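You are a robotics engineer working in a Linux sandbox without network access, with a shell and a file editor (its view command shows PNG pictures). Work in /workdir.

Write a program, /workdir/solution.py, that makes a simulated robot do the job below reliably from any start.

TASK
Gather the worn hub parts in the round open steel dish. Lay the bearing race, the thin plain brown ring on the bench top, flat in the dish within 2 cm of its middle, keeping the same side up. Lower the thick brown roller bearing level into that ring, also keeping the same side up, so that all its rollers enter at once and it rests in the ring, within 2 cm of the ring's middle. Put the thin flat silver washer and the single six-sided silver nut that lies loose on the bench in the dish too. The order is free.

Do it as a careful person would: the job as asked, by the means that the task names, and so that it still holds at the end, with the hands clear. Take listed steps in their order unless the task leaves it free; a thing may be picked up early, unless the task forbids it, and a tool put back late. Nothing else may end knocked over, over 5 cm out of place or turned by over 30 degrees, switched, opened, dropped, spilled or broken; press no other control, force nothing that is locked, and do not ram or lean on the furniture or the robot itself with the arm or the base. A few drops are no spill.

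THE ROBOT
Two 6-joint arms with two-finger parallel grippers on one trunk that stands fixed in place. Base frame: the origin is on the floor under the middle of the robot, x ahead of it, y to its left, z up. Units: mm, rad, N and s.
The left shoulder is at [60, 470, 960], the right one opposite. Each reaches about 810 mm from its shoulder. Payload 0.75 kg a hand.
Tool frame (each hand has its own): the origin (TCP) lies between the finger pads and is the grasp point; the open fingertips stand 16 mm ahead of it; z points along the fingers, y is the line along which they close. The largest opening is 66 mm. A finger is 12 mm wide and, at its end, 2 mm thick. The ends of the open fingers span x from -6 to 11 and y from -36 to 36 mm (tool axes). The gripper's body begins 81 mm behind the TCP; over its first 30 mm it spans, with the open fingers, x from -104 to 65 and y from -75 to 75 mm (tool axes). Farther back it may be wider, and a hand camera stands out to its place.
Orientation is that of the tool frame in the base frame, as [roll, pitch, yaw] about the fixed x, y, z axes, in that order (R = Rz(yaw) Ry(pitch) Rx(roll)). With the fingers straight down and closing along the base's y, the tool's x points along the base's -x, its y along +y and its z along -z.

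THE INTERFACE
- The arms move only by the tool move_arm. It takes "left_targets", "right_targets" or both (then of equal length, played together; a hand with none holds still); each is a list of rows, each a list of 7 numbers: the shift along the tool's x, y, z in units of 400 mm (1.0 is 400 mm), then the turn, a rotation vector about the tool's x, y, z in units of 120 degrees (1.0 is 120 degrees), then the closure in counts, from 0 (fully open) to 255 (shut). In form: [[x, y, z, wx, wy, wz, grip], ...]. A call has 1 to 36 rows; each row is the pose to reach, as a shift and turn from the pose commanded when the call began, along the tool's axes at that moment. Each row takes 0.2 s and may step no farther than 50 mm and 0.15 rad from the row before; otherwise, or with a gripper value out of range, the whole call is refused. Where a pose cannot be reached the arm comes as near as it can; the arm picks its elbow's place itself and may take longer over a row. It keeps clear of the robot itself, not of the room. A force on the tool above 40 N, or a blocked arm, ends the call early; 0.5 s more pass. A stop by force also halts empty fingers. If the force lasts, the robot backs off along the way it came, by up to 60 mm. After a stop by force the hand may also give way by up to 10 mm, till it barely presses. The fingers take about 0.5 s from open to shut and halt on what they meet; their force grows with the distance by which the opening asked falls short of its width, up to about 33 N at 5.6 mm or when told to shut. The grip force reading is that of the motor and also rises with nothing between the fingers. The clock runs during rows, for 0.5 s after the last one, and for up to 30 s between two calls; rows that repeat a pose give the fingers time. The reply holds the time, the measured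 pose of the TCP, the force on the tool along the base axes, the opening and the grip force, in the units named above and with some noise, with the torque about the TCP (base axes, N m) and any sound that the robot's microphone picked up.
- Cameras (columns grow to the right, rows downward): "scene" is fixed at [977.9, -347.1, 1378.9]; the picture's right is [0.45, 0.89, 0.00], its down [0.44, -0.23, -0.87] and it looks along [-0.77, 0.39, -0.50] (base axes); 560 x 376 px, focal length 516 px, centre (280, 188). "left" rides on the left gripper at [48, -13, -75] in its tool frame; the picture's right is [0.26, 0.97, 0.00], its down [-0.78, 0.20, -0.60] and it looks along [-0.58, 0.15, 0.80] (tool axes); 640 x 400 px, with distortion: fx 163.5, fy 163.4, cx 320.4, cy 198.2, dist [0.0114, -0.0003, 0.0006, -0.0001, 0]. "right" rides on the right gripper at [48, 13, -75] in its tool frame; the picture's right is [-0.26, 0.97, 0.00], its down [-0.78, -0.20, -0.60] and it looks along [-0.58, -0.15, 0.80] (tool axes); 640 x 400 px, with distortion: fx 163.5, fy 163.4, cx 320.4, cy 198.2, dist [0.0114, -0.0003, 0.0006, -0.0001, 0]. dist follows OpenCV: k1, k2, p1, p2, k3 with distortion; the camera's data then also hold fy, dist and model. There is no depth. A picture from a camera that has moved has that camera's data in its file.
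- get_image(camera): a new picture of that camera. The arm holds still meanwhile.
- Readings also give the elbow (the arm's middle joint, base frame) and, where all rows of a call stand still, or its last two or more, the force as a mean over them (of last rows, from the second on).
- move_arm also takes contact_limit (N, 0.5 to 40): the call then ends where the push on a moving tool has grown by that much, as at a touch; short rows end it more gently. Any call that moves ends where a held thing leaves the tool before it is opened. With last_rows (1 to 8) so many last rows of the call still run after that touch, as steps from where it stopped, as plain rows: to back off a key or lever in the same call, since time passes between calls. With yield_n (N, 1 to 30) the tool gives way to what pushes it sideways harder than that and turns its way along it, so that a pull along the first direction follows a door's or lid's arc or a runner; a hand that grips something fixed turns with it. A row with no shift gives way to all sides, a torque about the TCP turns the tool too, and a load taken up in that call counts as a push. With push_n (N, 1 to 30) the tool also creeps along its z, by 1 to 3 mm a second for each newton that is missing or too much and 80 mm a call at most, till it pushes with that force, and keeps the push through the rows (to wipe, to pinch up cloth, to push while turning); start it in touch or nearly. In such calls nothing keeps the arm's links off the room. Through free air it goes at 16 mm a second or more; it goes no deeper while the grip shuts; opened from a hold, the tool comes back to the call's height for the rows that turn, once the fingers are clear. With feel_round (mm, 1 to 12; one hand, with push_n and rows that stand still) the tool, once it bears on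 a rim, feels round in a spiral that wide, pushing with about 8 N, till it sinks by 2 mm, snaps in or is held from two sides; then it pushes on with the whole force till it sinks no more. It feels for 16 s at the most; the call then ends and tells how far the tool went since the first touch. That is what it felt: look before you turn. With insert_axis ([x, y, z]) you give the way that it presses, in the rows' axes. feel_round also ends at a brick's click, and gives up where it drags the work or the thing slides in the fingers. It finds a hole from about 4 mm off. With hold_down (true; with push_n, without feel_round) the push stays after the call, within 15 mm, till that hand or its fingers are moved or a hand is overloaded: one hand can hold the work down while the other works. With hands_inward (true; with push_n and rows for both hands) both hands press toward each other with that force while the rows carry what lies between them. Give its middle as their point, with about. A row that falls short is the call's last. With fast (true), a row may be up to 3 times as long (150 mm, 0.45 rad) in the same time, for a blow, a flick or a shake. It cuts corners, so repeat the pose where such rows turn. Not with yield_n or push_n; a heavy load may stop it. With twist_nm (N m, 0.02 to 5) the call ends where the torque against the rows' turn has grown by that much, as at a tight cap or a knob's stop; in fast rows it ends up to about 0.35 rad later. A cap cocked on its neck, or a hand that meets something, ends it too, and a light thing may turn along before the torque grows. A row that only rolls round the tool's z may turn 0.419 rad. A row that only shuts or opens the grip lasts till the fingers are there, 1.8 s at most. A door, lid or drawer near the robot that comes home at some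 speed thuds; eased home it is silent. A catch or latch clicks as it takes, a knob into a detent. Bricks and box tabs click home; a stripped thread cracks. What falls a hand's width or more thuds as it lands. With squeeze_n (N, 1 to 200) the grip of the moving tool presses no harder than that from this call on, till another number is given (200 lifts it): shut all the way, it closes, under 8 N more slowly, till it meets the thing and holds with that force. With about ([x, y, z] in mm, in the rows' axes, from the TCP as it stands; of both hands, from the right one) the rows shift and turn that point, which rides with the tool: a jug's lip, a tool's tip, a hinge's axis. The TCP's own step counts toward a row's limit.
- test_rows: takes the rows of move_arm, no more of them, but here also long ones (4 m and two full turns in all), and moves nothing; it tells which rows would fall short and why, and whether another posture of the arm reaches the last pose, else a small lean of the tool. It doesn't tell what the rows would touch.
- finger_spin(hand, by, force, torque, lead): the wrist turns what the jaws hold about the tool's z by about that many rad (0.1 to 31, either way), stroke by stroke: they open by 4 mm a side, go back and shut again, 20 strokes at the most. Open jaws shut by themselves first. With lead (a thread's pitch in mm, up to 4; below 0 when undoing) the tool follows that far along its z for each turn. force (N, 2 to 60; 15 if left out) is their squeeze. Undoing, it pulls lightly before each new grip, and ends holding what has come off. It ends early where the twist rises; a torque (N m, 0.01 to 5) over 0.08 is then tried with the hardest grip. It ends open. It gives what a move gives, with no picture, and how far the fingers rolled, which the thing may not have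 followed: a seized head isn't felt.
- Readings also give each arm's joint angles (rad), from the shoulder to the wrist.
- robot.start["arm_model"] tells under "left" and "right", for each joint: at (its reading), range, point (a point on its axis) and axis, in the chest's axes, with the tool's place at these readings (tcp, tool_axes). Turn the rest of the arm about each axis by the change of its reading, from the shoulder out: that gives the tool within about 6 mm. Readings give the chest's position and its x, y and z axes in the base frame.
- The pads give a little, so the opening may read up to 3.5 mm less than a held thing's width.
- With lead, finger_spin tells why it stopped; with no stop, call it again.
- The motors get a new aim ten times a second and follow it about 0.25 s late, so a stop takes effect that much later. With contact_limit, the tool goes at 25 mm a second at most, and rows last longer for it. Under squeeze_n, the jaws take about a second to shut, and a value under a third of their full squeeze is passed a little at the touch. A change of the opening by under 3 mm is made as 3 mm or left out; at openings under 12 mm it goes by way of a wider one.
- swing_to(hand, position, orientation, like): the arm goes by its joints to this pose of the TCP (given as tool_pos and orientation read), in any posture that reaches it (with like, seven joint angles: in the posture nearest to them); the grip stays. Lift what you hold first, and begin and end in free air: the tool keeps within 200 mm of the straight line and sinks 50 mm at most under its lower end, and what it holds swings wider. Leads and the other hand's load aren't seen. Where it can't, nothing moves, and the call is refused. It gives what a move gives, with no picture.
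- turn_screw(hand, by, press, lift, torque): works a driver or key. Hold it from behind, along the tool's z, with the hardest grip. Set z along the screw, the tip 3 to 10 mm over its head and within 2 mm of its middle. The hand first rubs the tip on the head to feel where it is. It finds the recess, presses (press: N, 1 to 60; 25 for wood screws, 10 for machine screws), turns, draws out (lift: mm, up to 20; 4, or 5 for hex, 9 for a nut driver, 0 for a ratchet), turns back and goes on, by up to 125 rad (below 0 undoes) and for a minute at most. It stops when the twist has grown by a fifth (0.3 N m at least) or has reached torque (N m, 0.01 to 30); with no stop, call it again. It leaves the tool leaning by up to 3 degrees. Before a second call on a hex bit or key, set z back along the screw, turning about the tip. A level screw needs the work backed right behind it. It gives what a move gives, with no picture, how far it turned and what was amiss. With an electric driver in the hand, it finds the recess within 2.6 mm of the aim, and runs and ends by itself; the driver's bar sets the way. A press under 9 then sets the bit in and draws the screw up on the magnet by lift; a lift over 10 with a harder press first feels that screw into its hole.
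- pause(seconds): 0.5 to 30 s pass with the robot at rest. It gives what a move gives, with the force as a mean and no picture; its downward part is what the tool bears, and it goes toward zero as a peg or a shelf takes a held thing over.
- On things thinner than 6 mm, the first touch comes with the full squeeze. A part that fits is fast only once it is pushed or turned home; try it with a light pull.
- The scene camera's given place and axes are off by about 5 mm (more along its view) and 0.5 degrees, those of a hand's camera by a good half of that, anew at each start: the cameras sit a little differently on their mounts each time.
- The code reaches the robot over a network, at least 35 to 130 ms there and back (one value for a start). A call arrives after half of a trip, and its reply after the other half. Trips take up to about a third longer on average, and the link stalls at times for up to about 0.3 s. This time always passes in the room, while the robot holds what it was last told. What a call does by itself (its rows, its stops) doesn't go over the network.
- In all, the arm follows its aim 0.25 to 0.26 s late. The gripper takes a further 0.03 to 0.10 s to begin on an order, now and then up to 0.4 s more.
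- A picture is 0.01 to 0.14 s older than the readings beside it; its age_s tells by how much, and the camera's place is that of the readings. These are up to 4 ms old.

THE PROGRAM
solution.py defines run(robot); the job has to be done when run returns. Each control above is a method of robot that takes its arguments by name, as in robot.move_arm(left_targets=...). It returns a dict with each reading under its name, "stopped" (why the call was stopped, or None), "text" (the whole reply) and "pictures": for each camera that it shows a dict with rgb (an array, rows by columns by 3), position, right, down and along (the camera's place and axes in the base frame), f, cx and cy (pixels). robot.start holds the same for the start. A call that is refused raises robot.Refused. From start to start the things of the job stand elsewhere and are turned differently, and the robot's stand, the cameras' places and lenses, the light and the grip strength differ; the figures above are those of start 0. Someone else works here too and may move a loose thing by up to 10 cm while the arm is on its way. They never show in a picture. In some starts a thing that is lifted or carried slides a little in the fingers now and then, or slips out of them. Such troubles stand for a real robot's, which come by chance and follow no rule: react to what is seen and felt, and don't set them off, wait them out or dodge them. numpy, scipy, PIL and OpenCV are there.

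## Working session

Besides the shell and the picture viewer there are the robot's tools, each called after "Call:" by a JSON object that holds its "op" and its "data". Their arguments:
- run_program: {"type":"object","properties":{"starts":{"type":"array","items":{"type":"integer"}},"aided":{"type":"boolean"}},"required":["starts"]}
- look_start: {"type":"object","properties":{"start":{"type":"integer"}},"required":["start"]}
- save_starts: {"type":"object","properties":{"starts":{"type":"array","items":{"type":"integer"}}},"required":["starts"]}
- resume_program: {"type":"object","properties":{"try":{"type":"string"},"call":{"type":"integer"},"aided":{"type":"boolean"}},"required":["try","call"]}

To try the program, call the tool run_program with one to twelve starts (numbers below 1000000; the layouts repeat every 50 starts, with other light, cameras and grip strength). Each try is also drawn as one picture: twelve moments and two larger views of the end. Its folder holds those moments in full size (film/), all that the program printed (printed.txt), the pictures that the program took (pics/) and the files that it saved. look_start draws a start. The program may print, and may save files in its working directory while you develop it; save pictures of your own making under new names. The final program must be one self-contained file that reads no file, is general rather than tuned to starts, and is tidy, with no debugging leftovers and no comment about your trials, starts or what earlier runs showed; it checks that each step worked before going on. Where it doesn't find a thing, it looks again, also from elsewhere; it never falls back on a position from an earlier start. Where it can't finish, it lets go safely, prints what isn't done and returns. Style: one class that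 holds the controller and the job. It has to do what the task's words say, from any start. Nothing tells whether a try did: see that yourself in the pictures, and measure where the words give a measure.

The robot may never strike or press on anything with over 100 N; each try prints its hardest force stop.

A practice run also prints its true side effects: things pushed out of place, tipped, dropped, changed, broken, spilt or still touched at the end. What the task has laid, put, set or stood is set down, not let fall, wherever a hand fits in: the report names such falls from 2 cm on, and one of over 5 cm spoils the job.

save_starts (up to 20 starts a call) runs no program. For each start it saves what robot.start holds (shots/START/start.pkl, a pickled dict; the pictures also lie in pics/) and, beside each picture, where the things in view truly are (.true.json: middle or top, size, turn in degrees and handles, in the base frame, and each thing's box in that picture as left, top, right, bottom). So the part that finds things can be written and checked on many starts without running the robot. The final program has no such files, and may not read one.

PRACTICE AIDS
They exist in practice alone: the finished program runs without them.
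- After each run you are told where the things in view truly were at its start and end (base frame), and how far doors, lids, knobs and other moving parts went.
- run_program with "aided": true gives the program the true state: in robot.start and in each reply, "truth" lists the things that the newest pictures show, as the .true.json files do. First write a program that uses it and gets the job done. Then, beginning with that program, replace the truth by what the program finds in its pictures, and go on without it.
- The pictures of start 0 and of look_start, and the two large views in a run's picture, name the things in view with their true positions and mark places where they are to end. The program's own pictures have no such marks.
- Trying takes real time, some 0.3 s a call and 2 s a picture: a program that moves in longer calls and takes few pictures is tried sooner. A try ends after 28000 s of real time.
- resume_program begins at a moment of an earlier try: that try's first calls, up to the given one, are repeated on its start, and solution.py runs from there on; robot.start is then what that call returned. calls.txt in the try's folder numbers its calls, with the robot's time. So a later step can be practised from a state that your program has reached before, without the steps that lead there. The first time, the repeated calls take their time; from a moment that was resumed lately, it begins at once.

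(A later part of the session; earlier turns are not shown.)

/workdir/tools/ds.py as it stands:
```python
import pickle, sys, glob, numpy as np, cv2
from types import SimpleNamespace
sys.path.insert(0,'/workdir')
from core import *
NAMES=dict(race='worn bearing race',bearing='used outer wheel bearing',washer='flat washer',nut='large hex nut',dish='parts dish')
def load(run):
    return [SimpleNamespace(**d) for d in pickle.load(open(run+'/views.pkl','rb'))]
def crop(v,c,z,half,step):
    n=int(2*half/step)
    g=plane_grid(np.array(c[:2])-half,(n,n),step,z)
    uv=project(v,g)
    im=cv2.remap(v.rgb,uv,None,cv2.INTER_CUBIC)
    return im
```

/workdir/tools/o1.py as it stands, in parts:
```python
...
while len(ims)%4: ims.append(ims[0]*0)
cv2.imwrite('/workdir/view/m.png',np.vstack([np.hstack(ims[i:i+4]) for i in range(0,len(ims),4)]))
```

```bash
cd /workdir && cut -c1-170 runs/009_start9/out.txt | tail -n +9
```

```text
       found dish [ 426.  -180.7  900. ] 1.10
       found race [472.  -28.2 900. ] 1.01
       found bearing [ 444.4 -312.7  900. ] 0.85
       found washer [268.9 -94.5 900. ] 1.31
       found nut [ 320.6 -198.1  900. ] 1.18
       plan washer 1.33 ('right', array([6., 6.]), np.float64(0.15707963267948966), np.float64(1.0858817145016675))
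   16 t51 r to [ 266.7  -98.4 1005.9] err [ 1.8 -0.9  1.2] [0.1 0.1 0.1] el 1.56 F [ -6 -13  -5] w 65.9 0.1 [[12, 23], [3, 11]]
   17 look r sup 1165 shift [-3.3  1.8  4.2] twist [-4.  -0.9  2.8] cpu 1.7
       spot dish 8 [ 425.2 -180.6  900. ] 0.74
       spot washer 8 [268.7 -94.6 900. ] 1.32
   18 t55 r to [269.6 -93.  944.3] err [-0.6  0.9  1.5] [0.4 0.1 0.2] el 1.66 F [3 1 6] w 65.9 0.0 [[11, 23], [3, 11]]
   19 look r sup 1036 shift [-3.2  2.4  4.1] twist [-3.8 -0.8  3.3] cpu 0.8
       spot washer 8 [268.7 -94.5 900. ] 1.38
   21 t59 r to [269.6 -93.  920.3] err [-1.5  1.5  1.2] [ 0.6  0.5 -0.2] el 1.71 F [0 3 7] w 39.9 0.0 [[10, 23], [3, 11]]
   22 t60 r nu [269.6 -93.  920.3] err [-1.2  0.1 -0.6] [0.  0.2 0. ] el 1.71 F [ 0 -1  4] w 39.9 0.1 [[10, 23], [3, 11]]
   23 look r sup 622 shift [-2.6  2.7  4. ] twist [-3.8 -0.8  3.5] cpu 0.9
       spot washer 8 [268.6 -94.6 900. ] 1.39
   24 t63 r to [269.6 -93.  912.3] err [-0.2  1.1  4.4] [ 0.2  0.  -0.1] el 1.72 F [ 2  4 16] w 39.9 0.1 [[10, 23], [3, 11]]
       closed 24.10 27.90 [-0.3  2.1  0.4]
   26 look r sup 529 shift [-2.5  2.6  4.2] twist [-3.8 -0.8  3.6] cpu 0.8
   27 t66 r to [269.6 -93.  946.3] err [-1.  -0.4 -2.5] [ 0.   0.4 -0.1] el 1.67 F [ 0  1 -9] w 24.1 27.7 [[10, 24], [3, 14]]
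   28 look r sup 657 shift [-3.   2.2  4.8] twist [-3.9 -0.8  3.3] cpu 1.0
       held [ 5.4 -1.2 16.1] [ 3.5  0.  16. ] 24.10
   29 t72 r to [ 449.8 -139.4  972.3] err [-1.8  0.2 -4. ] [-0.2  0.6 -0.1] el 1.20 F [-16 -12  -5] w 24.1 28.2 [[12, 24], [3, 15]]
   30 look r sup 961 shift [-1.9  1.9  2.7] twist [-3.6 -2.   2.6] cpu 1.2
       spot dish 8 [ 426.4 -180.7  900. ] 0.79
   31 t74 r nu [ 451.  -139.5  972.3] err [-0.1 -1.2 -0.2] [ 0.2 -0.7 -0.2] el 1.18 F [-15 -12  -5] w 24.1 28.0 [[12, 24], [3, 17]]
   32 t75 r to [ 451.  -139.5  938.3] err [ 0.2 -0.8 -1.2] [-0.1  0.1 -0.2] el 1.24 F [1 2 4] w 24.1 28.2 [[13, 24], [3, 17]]
   33 look r sup 710 shift [-1.7  2.2  2.6] twist [-3.5 -1.9  2.8] cpu 1.1
       spot dish 8 [ 426.6 -180.4  900. ] 0.64
   34 t78 r to [ 451.  -139.5  928.3] err [ 1.2 -0.1  2.1] [ 0.2 -0.3 -0.3] el 1.27 F [11  6 14] w 24.1 28.3 [[13, 24], [3, 17]]
   35 look r sup 745 shift [-2.   2.6  2.9] twist [-3.5 -1.9  2.9] cpu 1.1
   37 t84 r to [ 448.1 -144.4 1040.4] err [ 0.2 -0.4 -2.2] [-0.2  0.2 -0.2] el 0.98 F [-1  0 -7] w 31.3 0.0 [[13, 25], [3, 17]]
       goal [ 450.1 -141.1  914. ]
   39 look r sup 1352 shift [-2.   0.9  2.6] twist [-3.7 -2.   1.9] cpu 1.6
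       spot dish 8 [ 426.4 -180.8  900. ] 0.91
       spot washer 8 [ 450.6 -141.2  914. ] 0.63
       plan nut 4.09 ('right', array([20., 20.]), np.float64(0.5235987755982988), np.float64(3.5708479745362256))
   40 t90 r to [ 305.7 -213.6 1006.7] err [0.7 0.  1.5] [ 0.3 -0.   0.3] el 2.00 F [9 8 3] w 65.9 0.0 [[13, 24], [2, 17]]
   41 look r sup 791 shift [-2.4  2.4  2.8] twist [-3.4 -0.5  3.8] cpu 1.3
       spot dish 8 [ 424.9 -181.4  900. ] 0.62
       spot nut 8 [ 320.5 -198.1  900. ] 1.25
   42 t94 r to [ 319.8 -198.8  948.3] err [ 1.2 -2.   0.7] [-0.1 -0.3  0.2] el 2.09 F [-1 -1  4] w 65.9 0.1 [[11, 24], [3, 17]]
   43 look r sup 500 shift [-1.3  2.4  2.7] twist [-2.8 -0.6  4.4] cpu 0.8
       spot nut 8 [ 320.4 -198.1  900. ] 1.30
   45 t98 r to [ 319.7 -198.8  920.3] err [-1.2  1.7 -0.3] [0.1 0.  0.1] el 2.14 F [2 2 5] w 38.0 0.1 [[11, 24], [3, 17]]
   46 t99 r nu [ 319.7 -198.8  920.3] err [0.  0.8 0.3] [-0.   0.3  0.3] el 2.14 F [-7 -6 -1] w 38.0 0.2 [[11, 24], [3, 16]]
   47 look r sup 374 shift [-0.4  2.2  2.7] twist [-2.6 -0.6  4.6] cpu 0.4
       spot nut 8 [ 320.4 -198.   900. ] 1.22
       closed 19.90 27.90 [1.5 0.9 1.2]
   49 look r sup 585 shift [-0.5  2.   2.8] twist [-2.6 -0.6  4.6] cpu 0.9
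   50 t103 r to [ 319.7 -198.8  950.3] err [-0.2  0.4  0.7] [ 0.2  0.3 -0.2] el 2.08 F [ 1  1 -9] w 19.9 28.0 [[11, 24], [3, 15]]
   51 look r sup 881 shift [-1.   2.2  2.9] twist [-2.9 -0.7  4.4] cpu 1.1
       held [ 7.9  0.4 20. ] [ 6.   0.  19.4] 19.90
   STOP 52 move_arm stopped in row 10 (right hand): the held thing left the tool; the commanded pose is now the measured one
   52 t108 r to [ 473.4 -180.7  976.3] err [-55.3  -5.6  -2.3] [ 0.1  0.  18.3] el 1.67 F [-4 -4 -3] w 0.0 22.4 [[11, 24], [3, 15]]
   53 look r sup 943 shift [-1.8  0.9  0.8] twist [-3.1  1.4  3.9] cpu 1.4
       spot dish 8 [ 426.8 -180.8  900. ] 0.76
       spot washer 8 [ 450.8 -140.4  914. ] 0.65
   54 t111 r to [ 475.3 -180.1  976.3] err [-1.9  0.9 -4.7] [-0.3  0.2  0.1] el 1.39 F [-13 -12  -3] w 0.0 22.0 [[13, 24], [3, 19]]
   55 t112 r to [ 475.3 -180.1  942.3] err [-0.4 -0.1 -3.2] [-0.4  0.1  0.2] el 1.45 F [1 2 5] w 0.0 22.4 [[15, 24], [4, 19]]
   56 t114 r nu [ 475.3 -180.1  942.3] err [ 0.7 -0.2  0.1] [-0.2  0.3 -0.3] el 1.44 F [-12 -10  -3] w 0.0 21.6 [[15, 24], [4, 17]]
   57 look r sup 578 shift [-2.4  0.2 -0.5] twist [-2.4  2.5  3.7] cpu 1.0
       spot dish 8 [ 425.8 -180.7  900. ] 0.69
   58 t116 r to [ 475.3 -180.1  932.3] err [-0.3  0.9 -0.3] [0.1 0.2 0.3] el 1.48 F [13 10  3] w 0.0 22.3 [[15, 24], [4, 17]]
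   59 look r sup 691 shift [-2.2  0.  -0.4] twist [-2.3  2.4  3.9] cpu 1.1
   61 t122 r to [ 454.  -176.6 1038.9] err [ 0.2 -0.2 -3.6] [-0.3  0.1  0. ] el 1.30 F [ 2  0 -7] w 27.1 0.1 [[15, 26], [4, 20]]
       goal [ 476.3 -180.2  914. ]
   63 look r sup 1329 shift [-2.3  0.  -0.8] twist [-2.8  2.7  3. ] cpu 1.4
       spot dish 8 [ 426.3 -180.9  900. ] 0.90
       spot nut 8 [ 472.2 -185.1  914. ] 0.15
       spot nut 30 [ 501.9 -183.2  914. ] 0.22
       spot washer 8 [ 450.  -140.9  914. ] 0.58
       plan race 2.28 ('right', array([20., 20.]), np.float64(0.5235987755982988), np.float64(1.7581666768328668))
   64 t128 r to [ 435.9  -23.  1007.7] err [-0.7 -0.8 -1.3] [-0.1  0.4 -0.2] el 0.98 F [-13 -17  -6] w 65.9 0.1 [[15, 26], [4, 20]]
   65 look r sup 1530 shift [-0.9 -0.5  3.9] twist [-3.6 -0.5  3.3] cpu 1.6
       spot dish 8 [ 425.7 -181.2  900. ] 0.62
       spot race 8 [471.9 -28.3 900. ] 0.90
   66 t132 r to [449.7  -8.1 949.3] err [-1.7  1.9 -0.7] [0.1 0.1 0. ] el 0.92 F [-15 -19  -4] w 65.9 0.1 [[16, 26], [4, 20]]
   67 t133 r nu [449.7  -8.1 949.3] err [0.9 0.5 0.1] [-0.   0.3  0. ] el 0.90 F [-17 -20  -4] w 65.9 0.1 [[16, 26], [4, 15]]
   68 look r sup 975 shift [-1.1 -0.1  3.6] twist [-3.6 -0.4  3.3] cpu 1.1
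       spot race 8 [472.4 -28.2 900. ] 0.96
   70 t137 r to [450.2  -8.  921.3] err [-2.3  0.4 -1.8] [-0.2  0.2  0.1] el 0.99 F [3 3 6] w 24.4 0.0 [[16, 26], [6, 15]]
   71 t138 r nu [450.2  -8.  921.3] err [-0.8  0.4 -1.8] [0.  0.2 0.1] el 0.99 F [-15 -16  -2] w 24.4 0.1 [[16, 26], [6, 15]]
   72 look r sup 903 shift [-1.  -0.   4.1] twist [-3.5 -0.4  3.7] cpu 1.0
       spot race 8 [472.8 -28.  900. ] 0.71
       closed 6.50 28.30 [-0.4  0.1 -0.6]
   74 look r sup 1064 shift [-0.6  0.1  3.7] twist [-3.5 -0.4  3.7] cpu 0.6
   STOP 75 move_arm stopped in row 5 (right hand): the held thing left the tool; the commanded pose is now the measured one
   75 t144 r to [450.2  -8.  951.3] err [-0.  -1.5 -6.3] [-0.4  0.2 -0.3] el 0.93 F [5 5 2] w 0.0 19.8 [[16, 26], [6, 15]]
   76 look r sup 1310 shift [-0.7 -0.1  3.8] twist [-3.6 -0.4  3.4] cpu 1.2
       held [  6.1 -30.5  19.9] [  6.9 -30.   20.1] 0.00
   78 t150 r to [ 435.6  -24.1 1051.7] err [ 0.4  0.  -5.7] [-0.2  0.3 -0.3] el 0.69 F [ 0  1 -7] w 65.9 0.2 [[16, 26], [6, 22]]
       plan race 2.12 ('right', array([20., 20.]), np.float64(0.5280893442281983), np.float64(1.5877113567665662))
   79 t152 r to [ 480.4  -63.7 1007.7] err [ 0.9 -0.5 -4.9] [-0.4  0.4  0. ] el 0.91 F [18 20  6] w 65.9 0.0 [[16, 30], [5, 22]]
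   80 look r sup 1625 shift [-1.3 -0.4  3.1] twist [-3.7 -0.8  3. ] cpu 1.4
       spot dish 8 [ 426.5 -181.2  900. ] 0.60
       spot race 8 [471.4 -29.5 900. ] 0.93
   81 t155 r to [493.  -50.2 949.3] err [-0.9 -0.3 -4.6] [-0.6  0.6  0.4] el 0.92 F [-5 -7  1] w 65.9 0.1 [[20, 30], [3, 22]]
   82 look r sup 1170 shift [-1.1  0.1  3.4] twist [-3.6 -0.8  3.3] cpu 1.2
       spot race 8 [471.3 -29.6 900. ] 0.97
   84 t159 r to [493.  -50.3 921.3] err [-0.2  1.2  2.8] [ 0.1 -0.1 -0.2] el 0.99 F [2 2 6] w 24.6 0.0 [[20, 30], [-1, 22]]
   85 t160 r nu [493.  -50.3 921.3] err [-1.1  0.2 -2.1] [ 0.   0.1 -0.3] el 1.01 F [2 3 4] w 24.6 0.0 [[20, 30], [0, 22]]
   86 t162 r nu [493.  -50.3 921.3] err [0.3 0.9 1.4] [ 0.1 -0.   0.4] el 1.00 F [-2 -2  1] w 24.6 0.0 [[20, 30], [0, 19]]
   87 look r sup 878 shift [-0.7 -0.1  3.6] twist [-3.4 -0.8  3.6] cpu 0.9
       spot race 8 [471.6 -29.4 900. ] 0.92
       closed 6.10 28.30 [1.1 1.1 2.7]
   89 look r sup 946 shift [-0.7  0.1  3.9] twist [-3.4 -0.8  3.6] cpu 0.9
   90 t166 r to [493.  -50.3 951.3] err [-0.8 -0.2 -5.9] [-0.3  0.5 -0.1] el 0.94 F [ 2  1 -8] w 6.1 27.6 [[20, 32], [0, 21]]
   91 look r sup 1191 shift [-0.9 -0.   3.9] twist [-3.5 -0.8  3.4] cpu 1.1
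       held [ 9.2 29.9 22.3] [ 6.9 30.  20.1] 6.10
   92 t172 r to [ 440.9 -210.3  977.3] err [-0.3  0.7 -1.5] [-0.2 -0.   0.3] el 1.69 F [14 11  0] w 6.1 27.5 [[20, 34], [0, 21]]
   93 look r sup 704 shift [-0.7  1.1  2.1] twist [-3.1 -0.7  4. ] cpu 1.2
       spot dish 8 [ 426.4 -180.4  900. ] 0.59
       spot nut 8 [ 469.5 -172.6  914. ] 0.01
       spot nut 9 [ 467.4 -188.3  914. ] 0.00
       spot washer 8 [ 449.5 -142.6  914. ] 0.42
   94 t174 r to [ 440.8 -209.5  943.3] err [0.8 1.4 2. ] [ 0.4 -0.5  0.1] el 1.76 F [1 3 8] w 6.1 27.4 [[19, 34], [1, 21]]
   95 t175 r nu [ 440.8 -209.5  943.3] err [0.9 1.  1.3] [ 0.7 -0.3 -0.2] el 1.76 F [-1  0  5] w 6.1 28.1 [[19, 34], [1, 21]]
   96 look r sup 472 shift [-0.2  1.2  2.2] twist [-2.9 -0.7  4.3] cpu 1.1
       spot dish 8 [ 426.9 -180.5  900. ] 0.57
   97 t178 r to [ 440.8 -209.5  933.3] err [3.1 1.3 8. ] [ 0.7 -0.9 -0.5] el 1.77 F [ 2  2 13] w 6.5 28.1 [[19, 34], [1, 21]]
   98 look r sup 691 shift [-0.1  1.2  2.1] twist [-2.7 -0.8  4.3] cpu 1.2
  100 t184 r to [ 425.4 -222.4 1038.5] err [ 1.8 -1.3  3.5] [ 0.2 -0.2  0.1] el 1.62 F [ 0  1 -6] w 12.6 0.2 [[19, 33], [1, 18]]
       goal [ 422.6 -185.7  914. ]
  102 look r sup 1015 shift [-1.1  1.7  2.3] twist [-3.4 -0.9  3.5] cpu 1.5
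       spot dish 8 [ 426.3 -180.6  900. ] 0.92
       spot race 8 [ 426.5 -184.5  914. ] 0.72
       spot nut 8 [ 473.2 -187.1  914. ] 0.17
       spot nut 30 [ 461.6 -162.4  914. ] 0.26
       spot washer 8 [ 451.5 -140.   914. ] 0.42
       plan bearing 0.62 ('right', array([6., 6.]), np.float64(0.46169705246619824), np.float64(0.15707963267948966))
  103 t189 r to [ 441.2 -315.6 1014.9] err [ 1.8 -0.4  2.4] [-0.5 -0.4 -0.3] el 1.58 F [-11  -3  -4] w 65.5 0.1 [[20, 33], [1, 14]]
  104 look r sup 1256 shift [-1.2  3.6  0.9] twist [-3.5 -1.8  2.7] cpu 1.0
       spot dish 8 [ 426.2 -182.1  900. ] 0.65
       spot bearing 8 [ 444.1 -312.6  900. ] 0.81
  105 t192 r to [ 445.6 -311.3  953.3] err [ 1.1 -0.   1.2] [-0.5 -0.3  0.3] el 1.70 F [2 0 6] w 65.5 0.1 [[20, 33], [-1, 14]]
  106 look r sup 1256 shift [-1.   3.6  1. ] twist [-3.4 -1.6  3.2] cpu 1.4
       spot bearing 8 [ 444.2 -312.8  900. ] 0.92
  108 t196 r to [ 445.6 -311.4  925.3] err [ 0.7 -0.7 -0.3] [-0.4  0.1 -0.1] el 1.75 F [2 1 6] w 65.5 0.1 [[22, 33], [-4, 14]]
  109 look r sup 1005 shift [-0.7  3.5  0.9] twist [-3.3 -1.6  3.4] cpu 1.2
       spot bearing 8 [ 444.2 -312.7  900. ] 0.82
       closed 55.60 27.80 [ 0.7 -0.6 -1.3]
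  111 look r sup 1231 shift [-0.6  3.6  1.4] twist [-3.2 -1.6  3.4] cpu 1.2
  112 t202 r to [ 445.6 -311.4  955.3] err [ 0.3  0.5 -3.3] [-0.2  0.2  0.2] el 1.70 F [ 0  0 -9] w 55.6 28.1 [[22, 36], [-4, 14]]
  113 look r sup 1497 shift [-0.5  3.4  1.2] twist [-3.4 -1.7  3.2] cpu 1.6
       held [ 4.3  1.  23.6] [ 4.6  0.  24.9] 55.60
  114 t207 r to [ 428.1 -183.3  981.3] err [-0.2 -0.4 -0.7] [0.2 0.2 0.1] el 1.40 F [-13 -11  -5] w 55.6 28.0 [[21, 36], [-4, 16]]
  115 look r sup 741 shift [-2.1  2.5  2.2] twist [-4.1 -0.6  2.7] cpu 1.2
       spot dish 8 [ 426.3 -180.7  900. ] 0.78
       spot race 8 [ 423.7 -187.   914. ] 0.47
       spot nut 8 [ 471.  -175.1  914. ] 0.36
       spot nut 9 [ 471.  -175.1  914. ] 0.36
       spot washer 8 [ 447.  -144.5  914. ] 0.17
       spot washer 9 [ 447.  -144.6  914. ] 0.17
  116 t210 r nu [ 425.2 -185.8  981.3] err [ 0.2  0.6 -4. ] [-0.4  0.6 -0.1] el 1.42 F [10  8 -3] w 55.6 27.8 [[21, 39], [-4, 16]]
  117 t211 r to [ 425.2 -185.8  959.8] err [-0.4 -1.3 -3.2] [-0.3  0.1  0. ] el 1.49 F [-5 -4  0] w 55.6 28.2 [[22, 39], [-1, 16]]
  118 t212 r nu [ 425.2 -185.8  959.8] err [0.5 0.7 0.7] [-0.1  0.2 -0. ] el 1.47 F [-9 -8 -3] w 55.6 28.0 [[22, 39], [-1, 13]]
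  119 look r sup 936 shift [-2.   2.5  2. ] twist [-4.  -0.5  3. ] cpu 1.4
       spot dish 8 [ 426.7 -180.4  900. ] 0.79
  120 t216 r to [ 425.2 -185.8  943.8] err [2.1 2.4 7.5] [ 0.8 -0.7 -0.1] el 1.50 F [ 9  6 18] w 55.6 27.9 [[22, 39], [-1, 13]]
  121 look r sup 1049 shift [-2.   2.5  2.2] twist [-3.9 -0.5  3.1] cpu 1.7
  123 t222 r to [ 419.7 -187.3 1056.6] err [-1.   0.3  1.1] [-0.1 -0.  -0. ] el 1.24 F [ 0  0 -9] w 65.5 0.1 [[22, 39], [-1, 13]]
       goal [ 423.7 -187.   920.5]
  125 look r sup 1905 shift [-2.4  1.6  1.8] twist [-4.1 -0.6  2.1] cpu 2.4
       spot dish 8 [ 426.7 -181.   900. ] 0.86
       spot race 8 [ 424.5 -186.1  914. ] 0.56
       spot nut 8 [ 468.6 -181.1  914. ] 0.15
       spot nut 30 [ 498.  -199.7  914. ] 0.24
       spot washer 8 [ 450.4 -140.7  914. ] 0.43
       spot bearing 8 [ 426.6 -185.1  920.5] 0.50
  126 t228 r to [ 330. -400. 1100.] err [ 0.9 -0.   4.1] [ 0.1 -0.6  0.3] el 1.76 F [10  4  6] w 65.5 0.0 [[22, 38], [-5, 13]]
```

```bash
cd /workdir && cat > tools/seq.py <<'EOF'
from ds import *
run=sys.argv[1]; pat=sys.argv[2].split(','); ims=[]
for v in load(run):
    tag=getattr(v,'tag','')
    if any(p in tag for p in pat):
        im=v.rgb[:300,120:520,::-1].copy() if v.camera!='scene' else cv2.resize(v.rgb[...,::-1],(400,300))
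        cv2.putText(im,'%d %s'%(v.call,tag),(5,290),0,0.55,(0,255,255),1); ims.append(im)
n=4
while len(ims)%n: ims.append(ims[0]*0)
cv2.imwrite(sys.argv[3] if len(sys.argv)>3 else '/workdir/view/m.png',np.vstack([np.hstack(ims[i:i+n]) for i in range(0,len(ims),n)]))
EOF
cd tools && python3 seq.py ../runs/009_start9 washer,nut
```

```text
(no output)
```

View /workdir/view/m.png

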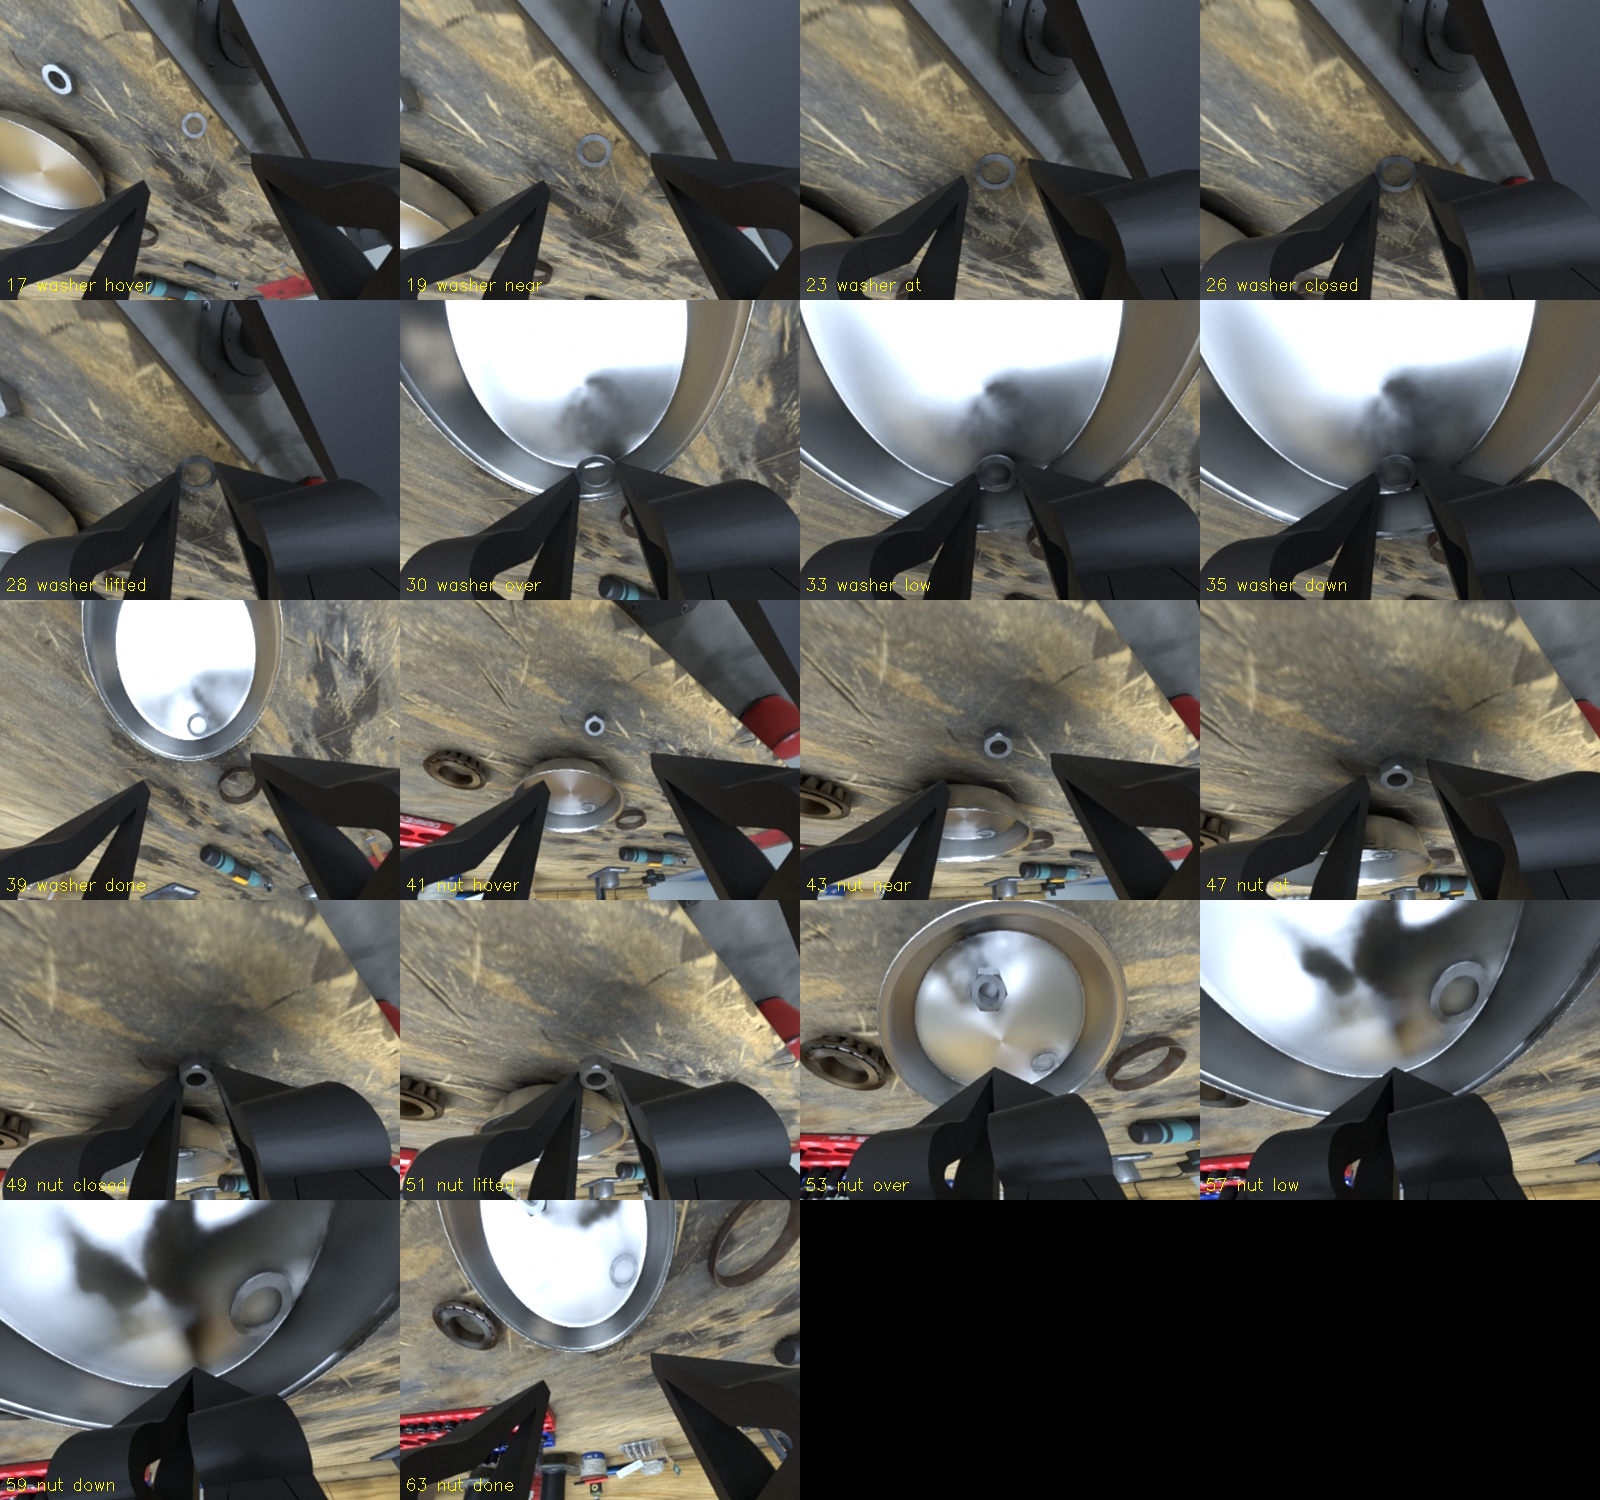

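```bash
cd /workdir/tools && python3 seq.py ../runs/009_start9 race,bearing ../view/a.png; python3 seq.py ../runs/009_start1 race,bearing ../view/b.png; cd ..; for s in 1 2; do grep -v "look" runs/009_start$s/out.txt | cut -c1-130 | tail -n +9 | grep -E "plan|closed|held|STOP|goal|spot (nut|washer).*914|spot race.*914|spot bearing.*920| to .* 9[23].\..\] "; done
```

```text
       plan washer 3.42 ('right', array([ 6., 27.]), np.float64(0.15707963267948966), np.float64(1.7092639976902773))
   21 t57 r to [384.4 -28.  920.3] err [-0.9 -0.5 -2.8] [ 0.1  0.3 -0.1] el 1.06 F [3 3 6] w 40.0 0.0 [[13, 24], [3, 20]]
       closed 24.40 19.40 [1.2 1.4 0.5]
       held [ 5.6  0.2 16.2] [ 3.5  0.  16. ] 24.40
   34 t75 r to [ 560.8 -135.5  937.8] err [-0.6 -0.2 -1.5] [-0.2  0.2 -0.1] el 1.13 F [5 2 6] w 24.4 19.5 [[14, 24], [5, 21]]
   36 t77 r to [ 560.8 -135.5  927.8] err [0.8 1.2 4.8] [ 0.2 -0.4  0.2] el 1.14 F [-2  1  8] w 24.4 20.2 [[14, 24], [5, 21]]
       goal [ 564.8 -134.5  914. ]
       spot washer 8 [ 563.1 -133.6  914. ] 0.42
       plan nut 4.77 ('right', array([27., 27.]), np.float64(1.0664854827707169), np.float64(3.7079272522023756))
   47 t97 r to [ 368.5 -204.8  920.4] err [-0.4 -0.   1.7] [-0.2 -0.3  0. ] el 2.10 F [2 0 6] w 38.1 0.0 [[10, 24], [2, 19]]
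       closed 20.70 20.50 [-1.7  1.3  1.1]
       held [ 8.2 -2.2 20. ] [ 7.3  0.  19.2] 20.70
       spot washer 8 [ 564.6 -134.1  914. ] 0.65
   59 t113 r to [ 531.8 -101.6  932.4] err [0.  1.3 3.2] [ 0.4 -0.3  0.5] el 1.03 F [24 13  5] w 20.7 20.0 [[10, 24], [2, 20]]
       goal [532.3 -99.4 914. ]
       spot washer 8 [ 564.9 -133.7  914. ] 0.59
       spot nut 8 [531.1 -97.7 914. ] 0.79
       plan race 2.81 ('right', array([27., 27.]), np.float64(0.9177404459495304), np.float64(1.890593889433181))
   70 t131 r to [475.4  19.8 921.4] err [-1.   0.1 -2. ] [0.  0.6 0.2] el 0.89 F [4 3 6] w 24.1 0.0 [[16, 27], [2, 18]]
       closed 5.60 19.70 [ 2.4 -1.2  1.7]
       held [ 10.1 -27.3  20.8] [  8.3 -30.   19.8] 5.60
       spot washer 8 [ 565.1 -133.9  914. ] 0.37
       spot washer 9 [ 564.8 -134.2  914. ] 0.36
       spot nut 8 [ 524.6 -103.   914. ] 0.05
       spot nut 9 [ 523.6 -104.   914. ] 0.12
   83 t147 r to [ 496.5 -124.7  933.4] err [0.5 0.9 4.2] [ 0.3 -0.4  0.3] el 1.45 F [ 4  4 10] w 5.3 20.0 [[15, 32], [1, 19]]
       goal [ 515.1 -148.2  914. ]
       spot race 8 [ 519.4 -144.1  914. ] 1.00
       spot washer 8 [ 569.7 -137.6  914. ] 0.15
       spot washer 30 [ 567.9 -159.1  914. ] 0.24
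       spot nut 8 [531.3 -97.5 914. ] 0.76
       plan bearing 0.68 ('right', array([13., 13.]), np.float64(0.3403392041388943), np.float64(0.34038676658089706))
   95 t168 r to [ 471.9 -277.6  925.9] err [ 0.5 -0.2  1.1] [-0.2 -0.1  0.2] el 1.70 F [2 1 7] w 65.8 0.1 [[13, 28], [-1, 21]]
       closed 55.40 20.00 [ 0.3 -0.5  0.4]
       held [ 6.8  0.6 25.4] [ 6.6  0.  25.1] 55.40
       spot race 8 [ 519.1 -144.3  914. ] 0.77
       spot washer 8 [ 574.  -140.2  914. ] 0.26
       spot washer 9 [ 574.1 -140.1  914. ] 0.26
       spot nut 8 [ 539.9 -100.4  914. ] 0.17
       spot nut 9 [ 539.8 -100.5  914. ] 0.17
       goal [ 519.1 -144.3  920.5]
       spot race 8 [ 519.4 -144.9  914. ] 0.79
       spot washer 8 [ 568.  -135.8  914. ] 0.28
       spot washer 30 [ 568.  -135.8  914. ] 0.29
       spot nut 8 [531.5 -97.7 914. ] 0.61
       spot bearing 8 [ 519.2 -145.1  920.5] 0.44
       plan washer 2.95 ('right', array([ 6., 27.]), np.float64(0.15707963267948966), np.float64(1.2402490423862353))
   21 t56 r to [ 273.3 -154.8  920.3] err [0.6 0.4 0.7] [-0.1 -0.1  0.1] el 1.91 F [2 3 7] w 40.1 0.0 [[12, 24], [-1, 17]]
       closed 24.30 26.80 [ 3.9 -1.   0.4]
       held [ 5.1  3.8 16.1] [ 3.5  0.  16. ] 24.30
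   31 t71 r to [499.  -38.8 937.8] err [-0.3 -1.  -3.7] [-0.2  0.4 -0.1] el 1.08 F [5 4 7] w 24.3 27.0 [[14, 27], [1, 18]]
   34 t75 r to [499.  -38.8 927.8] err [1.1 2.1 4.7] [ 0.3 -0.6  0.1] el 1.09 F [12 13 15] w 24.3 26.8 [[14, 27], [1, 19]]
       goal [502.  -35.9 914. ]
       spot washer 8 [501.4 -35.2 914. ] 0.44
       plan nut 5.36 ('right', array([27., 27.]), np.float64(1.2930603596210342), np.float64(4.068810170070488))
   45 t94 r to [ 319.4 -203.9  920.4] err [-0.7 -0.4  0.5] [ 0.2 -0.   0.2] el 2.22 F [1 2 7] w 38.0 0.0 [[11, 27], [0, 16]]
       closed 20.50 27.10 [-0.5 -0.7  0.5]
       held [ 6.9 -0.3 20. ] [ 7.3  0.  19.2] 20.50
       spot washer 8 [501.1 -32.  914. ] 0.49
   57 t111 r to [515.6 -67.9 932.4] err [-0.1  1.7  2.2] [ 0.2 -0.   0. ] el 0.94 F [16 18  4] w 20.5 27.0 [[13, 24], [3, 15]]
       goal [517.8 -67.9 914. ]
       spot nut 8 [518.8 -66.2 914. ] 0.81
       spot washer 8 [495.5 -32.8 914. ] 0.40
       plan race 2.35 ('right', array([13., 13.]), np.float64(0.3403392041388943), np.float64(2.0081758561579672))
   68 t131 r to [280.6 -33.6 920.9] err [-0.2 -0.7  0.2] [-0.2  0.4  0.2] el 1.54 F [3 4 6] w 24.3 0.0 [[14, 30], [-2, 15]]
       closed 6.50 27.70 [-0.5 -0.6 -0.2]
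       held [  4.1 -30.4  20.2] [  5.5 -30.   20.2] 6.30
       spot nut 8 [511.9 -71.2 914. ] 0.10
       spot nut 9 [508.9 -68.8 914. ] 0.11
       spot washer 8 [495.5 -29.4 914. ] 0.10
       spot washer 9 [502.5 -24.  914. ] 0.10
   80 t147 r to [444.2 -54.2 932.9] err [0.1 1.2 2.6] [ 0.1 -0.1  0.5] el 1.06 F [ 6  6 12] w 6.3 27.2 [[15, 29], [2, 25]]
       goal [464.5 -76.3 914. ]
       spot race 8 [464.2 -74.7 914. ] 1.06
       spot nut 8 [518.7 -66.  914. ] 0.69
       spot washer 8 [501.  -35.2 914. ] 0.36
       spot washer 30 [500.9 -35.2 914. ] 0.36
       plan bearing 0.71 ('right', array([13., 13.]), np.float64(0.3403392041388943), np.float64(0.370229688986885))
   91 t166 r to [ 370.1 -375.9  925.9] err [0.1 0.4 2.1] [-0.1 -0.3  0.1] el 2.21 F [2 1 8] w 65.9 0.0 [[12, 23], [0, 24]]
       closed 55.70 27.40 [-0.3 -0.4 -0.2]
       held [ 6.3  0.3 24.9] [ 6.6  0.  25.1] 55.70
       spot race 8 [464.2 -74.7 914. ] 0.72
       spot nut 8 [525.  -63.6 914. ] 0.18
       spot nut 9 [525.  -63.6 914. ] 0.18
       spot washer 8 [497.5 -31.6 914. ] 0.36
       spot washer 9 [497.5 -31.6 914. ] 0.37
       goal [464.2 -74.7 920.5]
       spot race 8 [464.5 -73.7 914. ] 0.84
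       spot nut 8 [518.8 -65.9 914. ] 0.74
       spot washer 8 [501.4 -35.3 914. ] 0.40
       spot washer 30 [501.4 -35.3 914. ] 0.40
       spot bearing 8 [463.8 -73.5 920.5] 0.51
```

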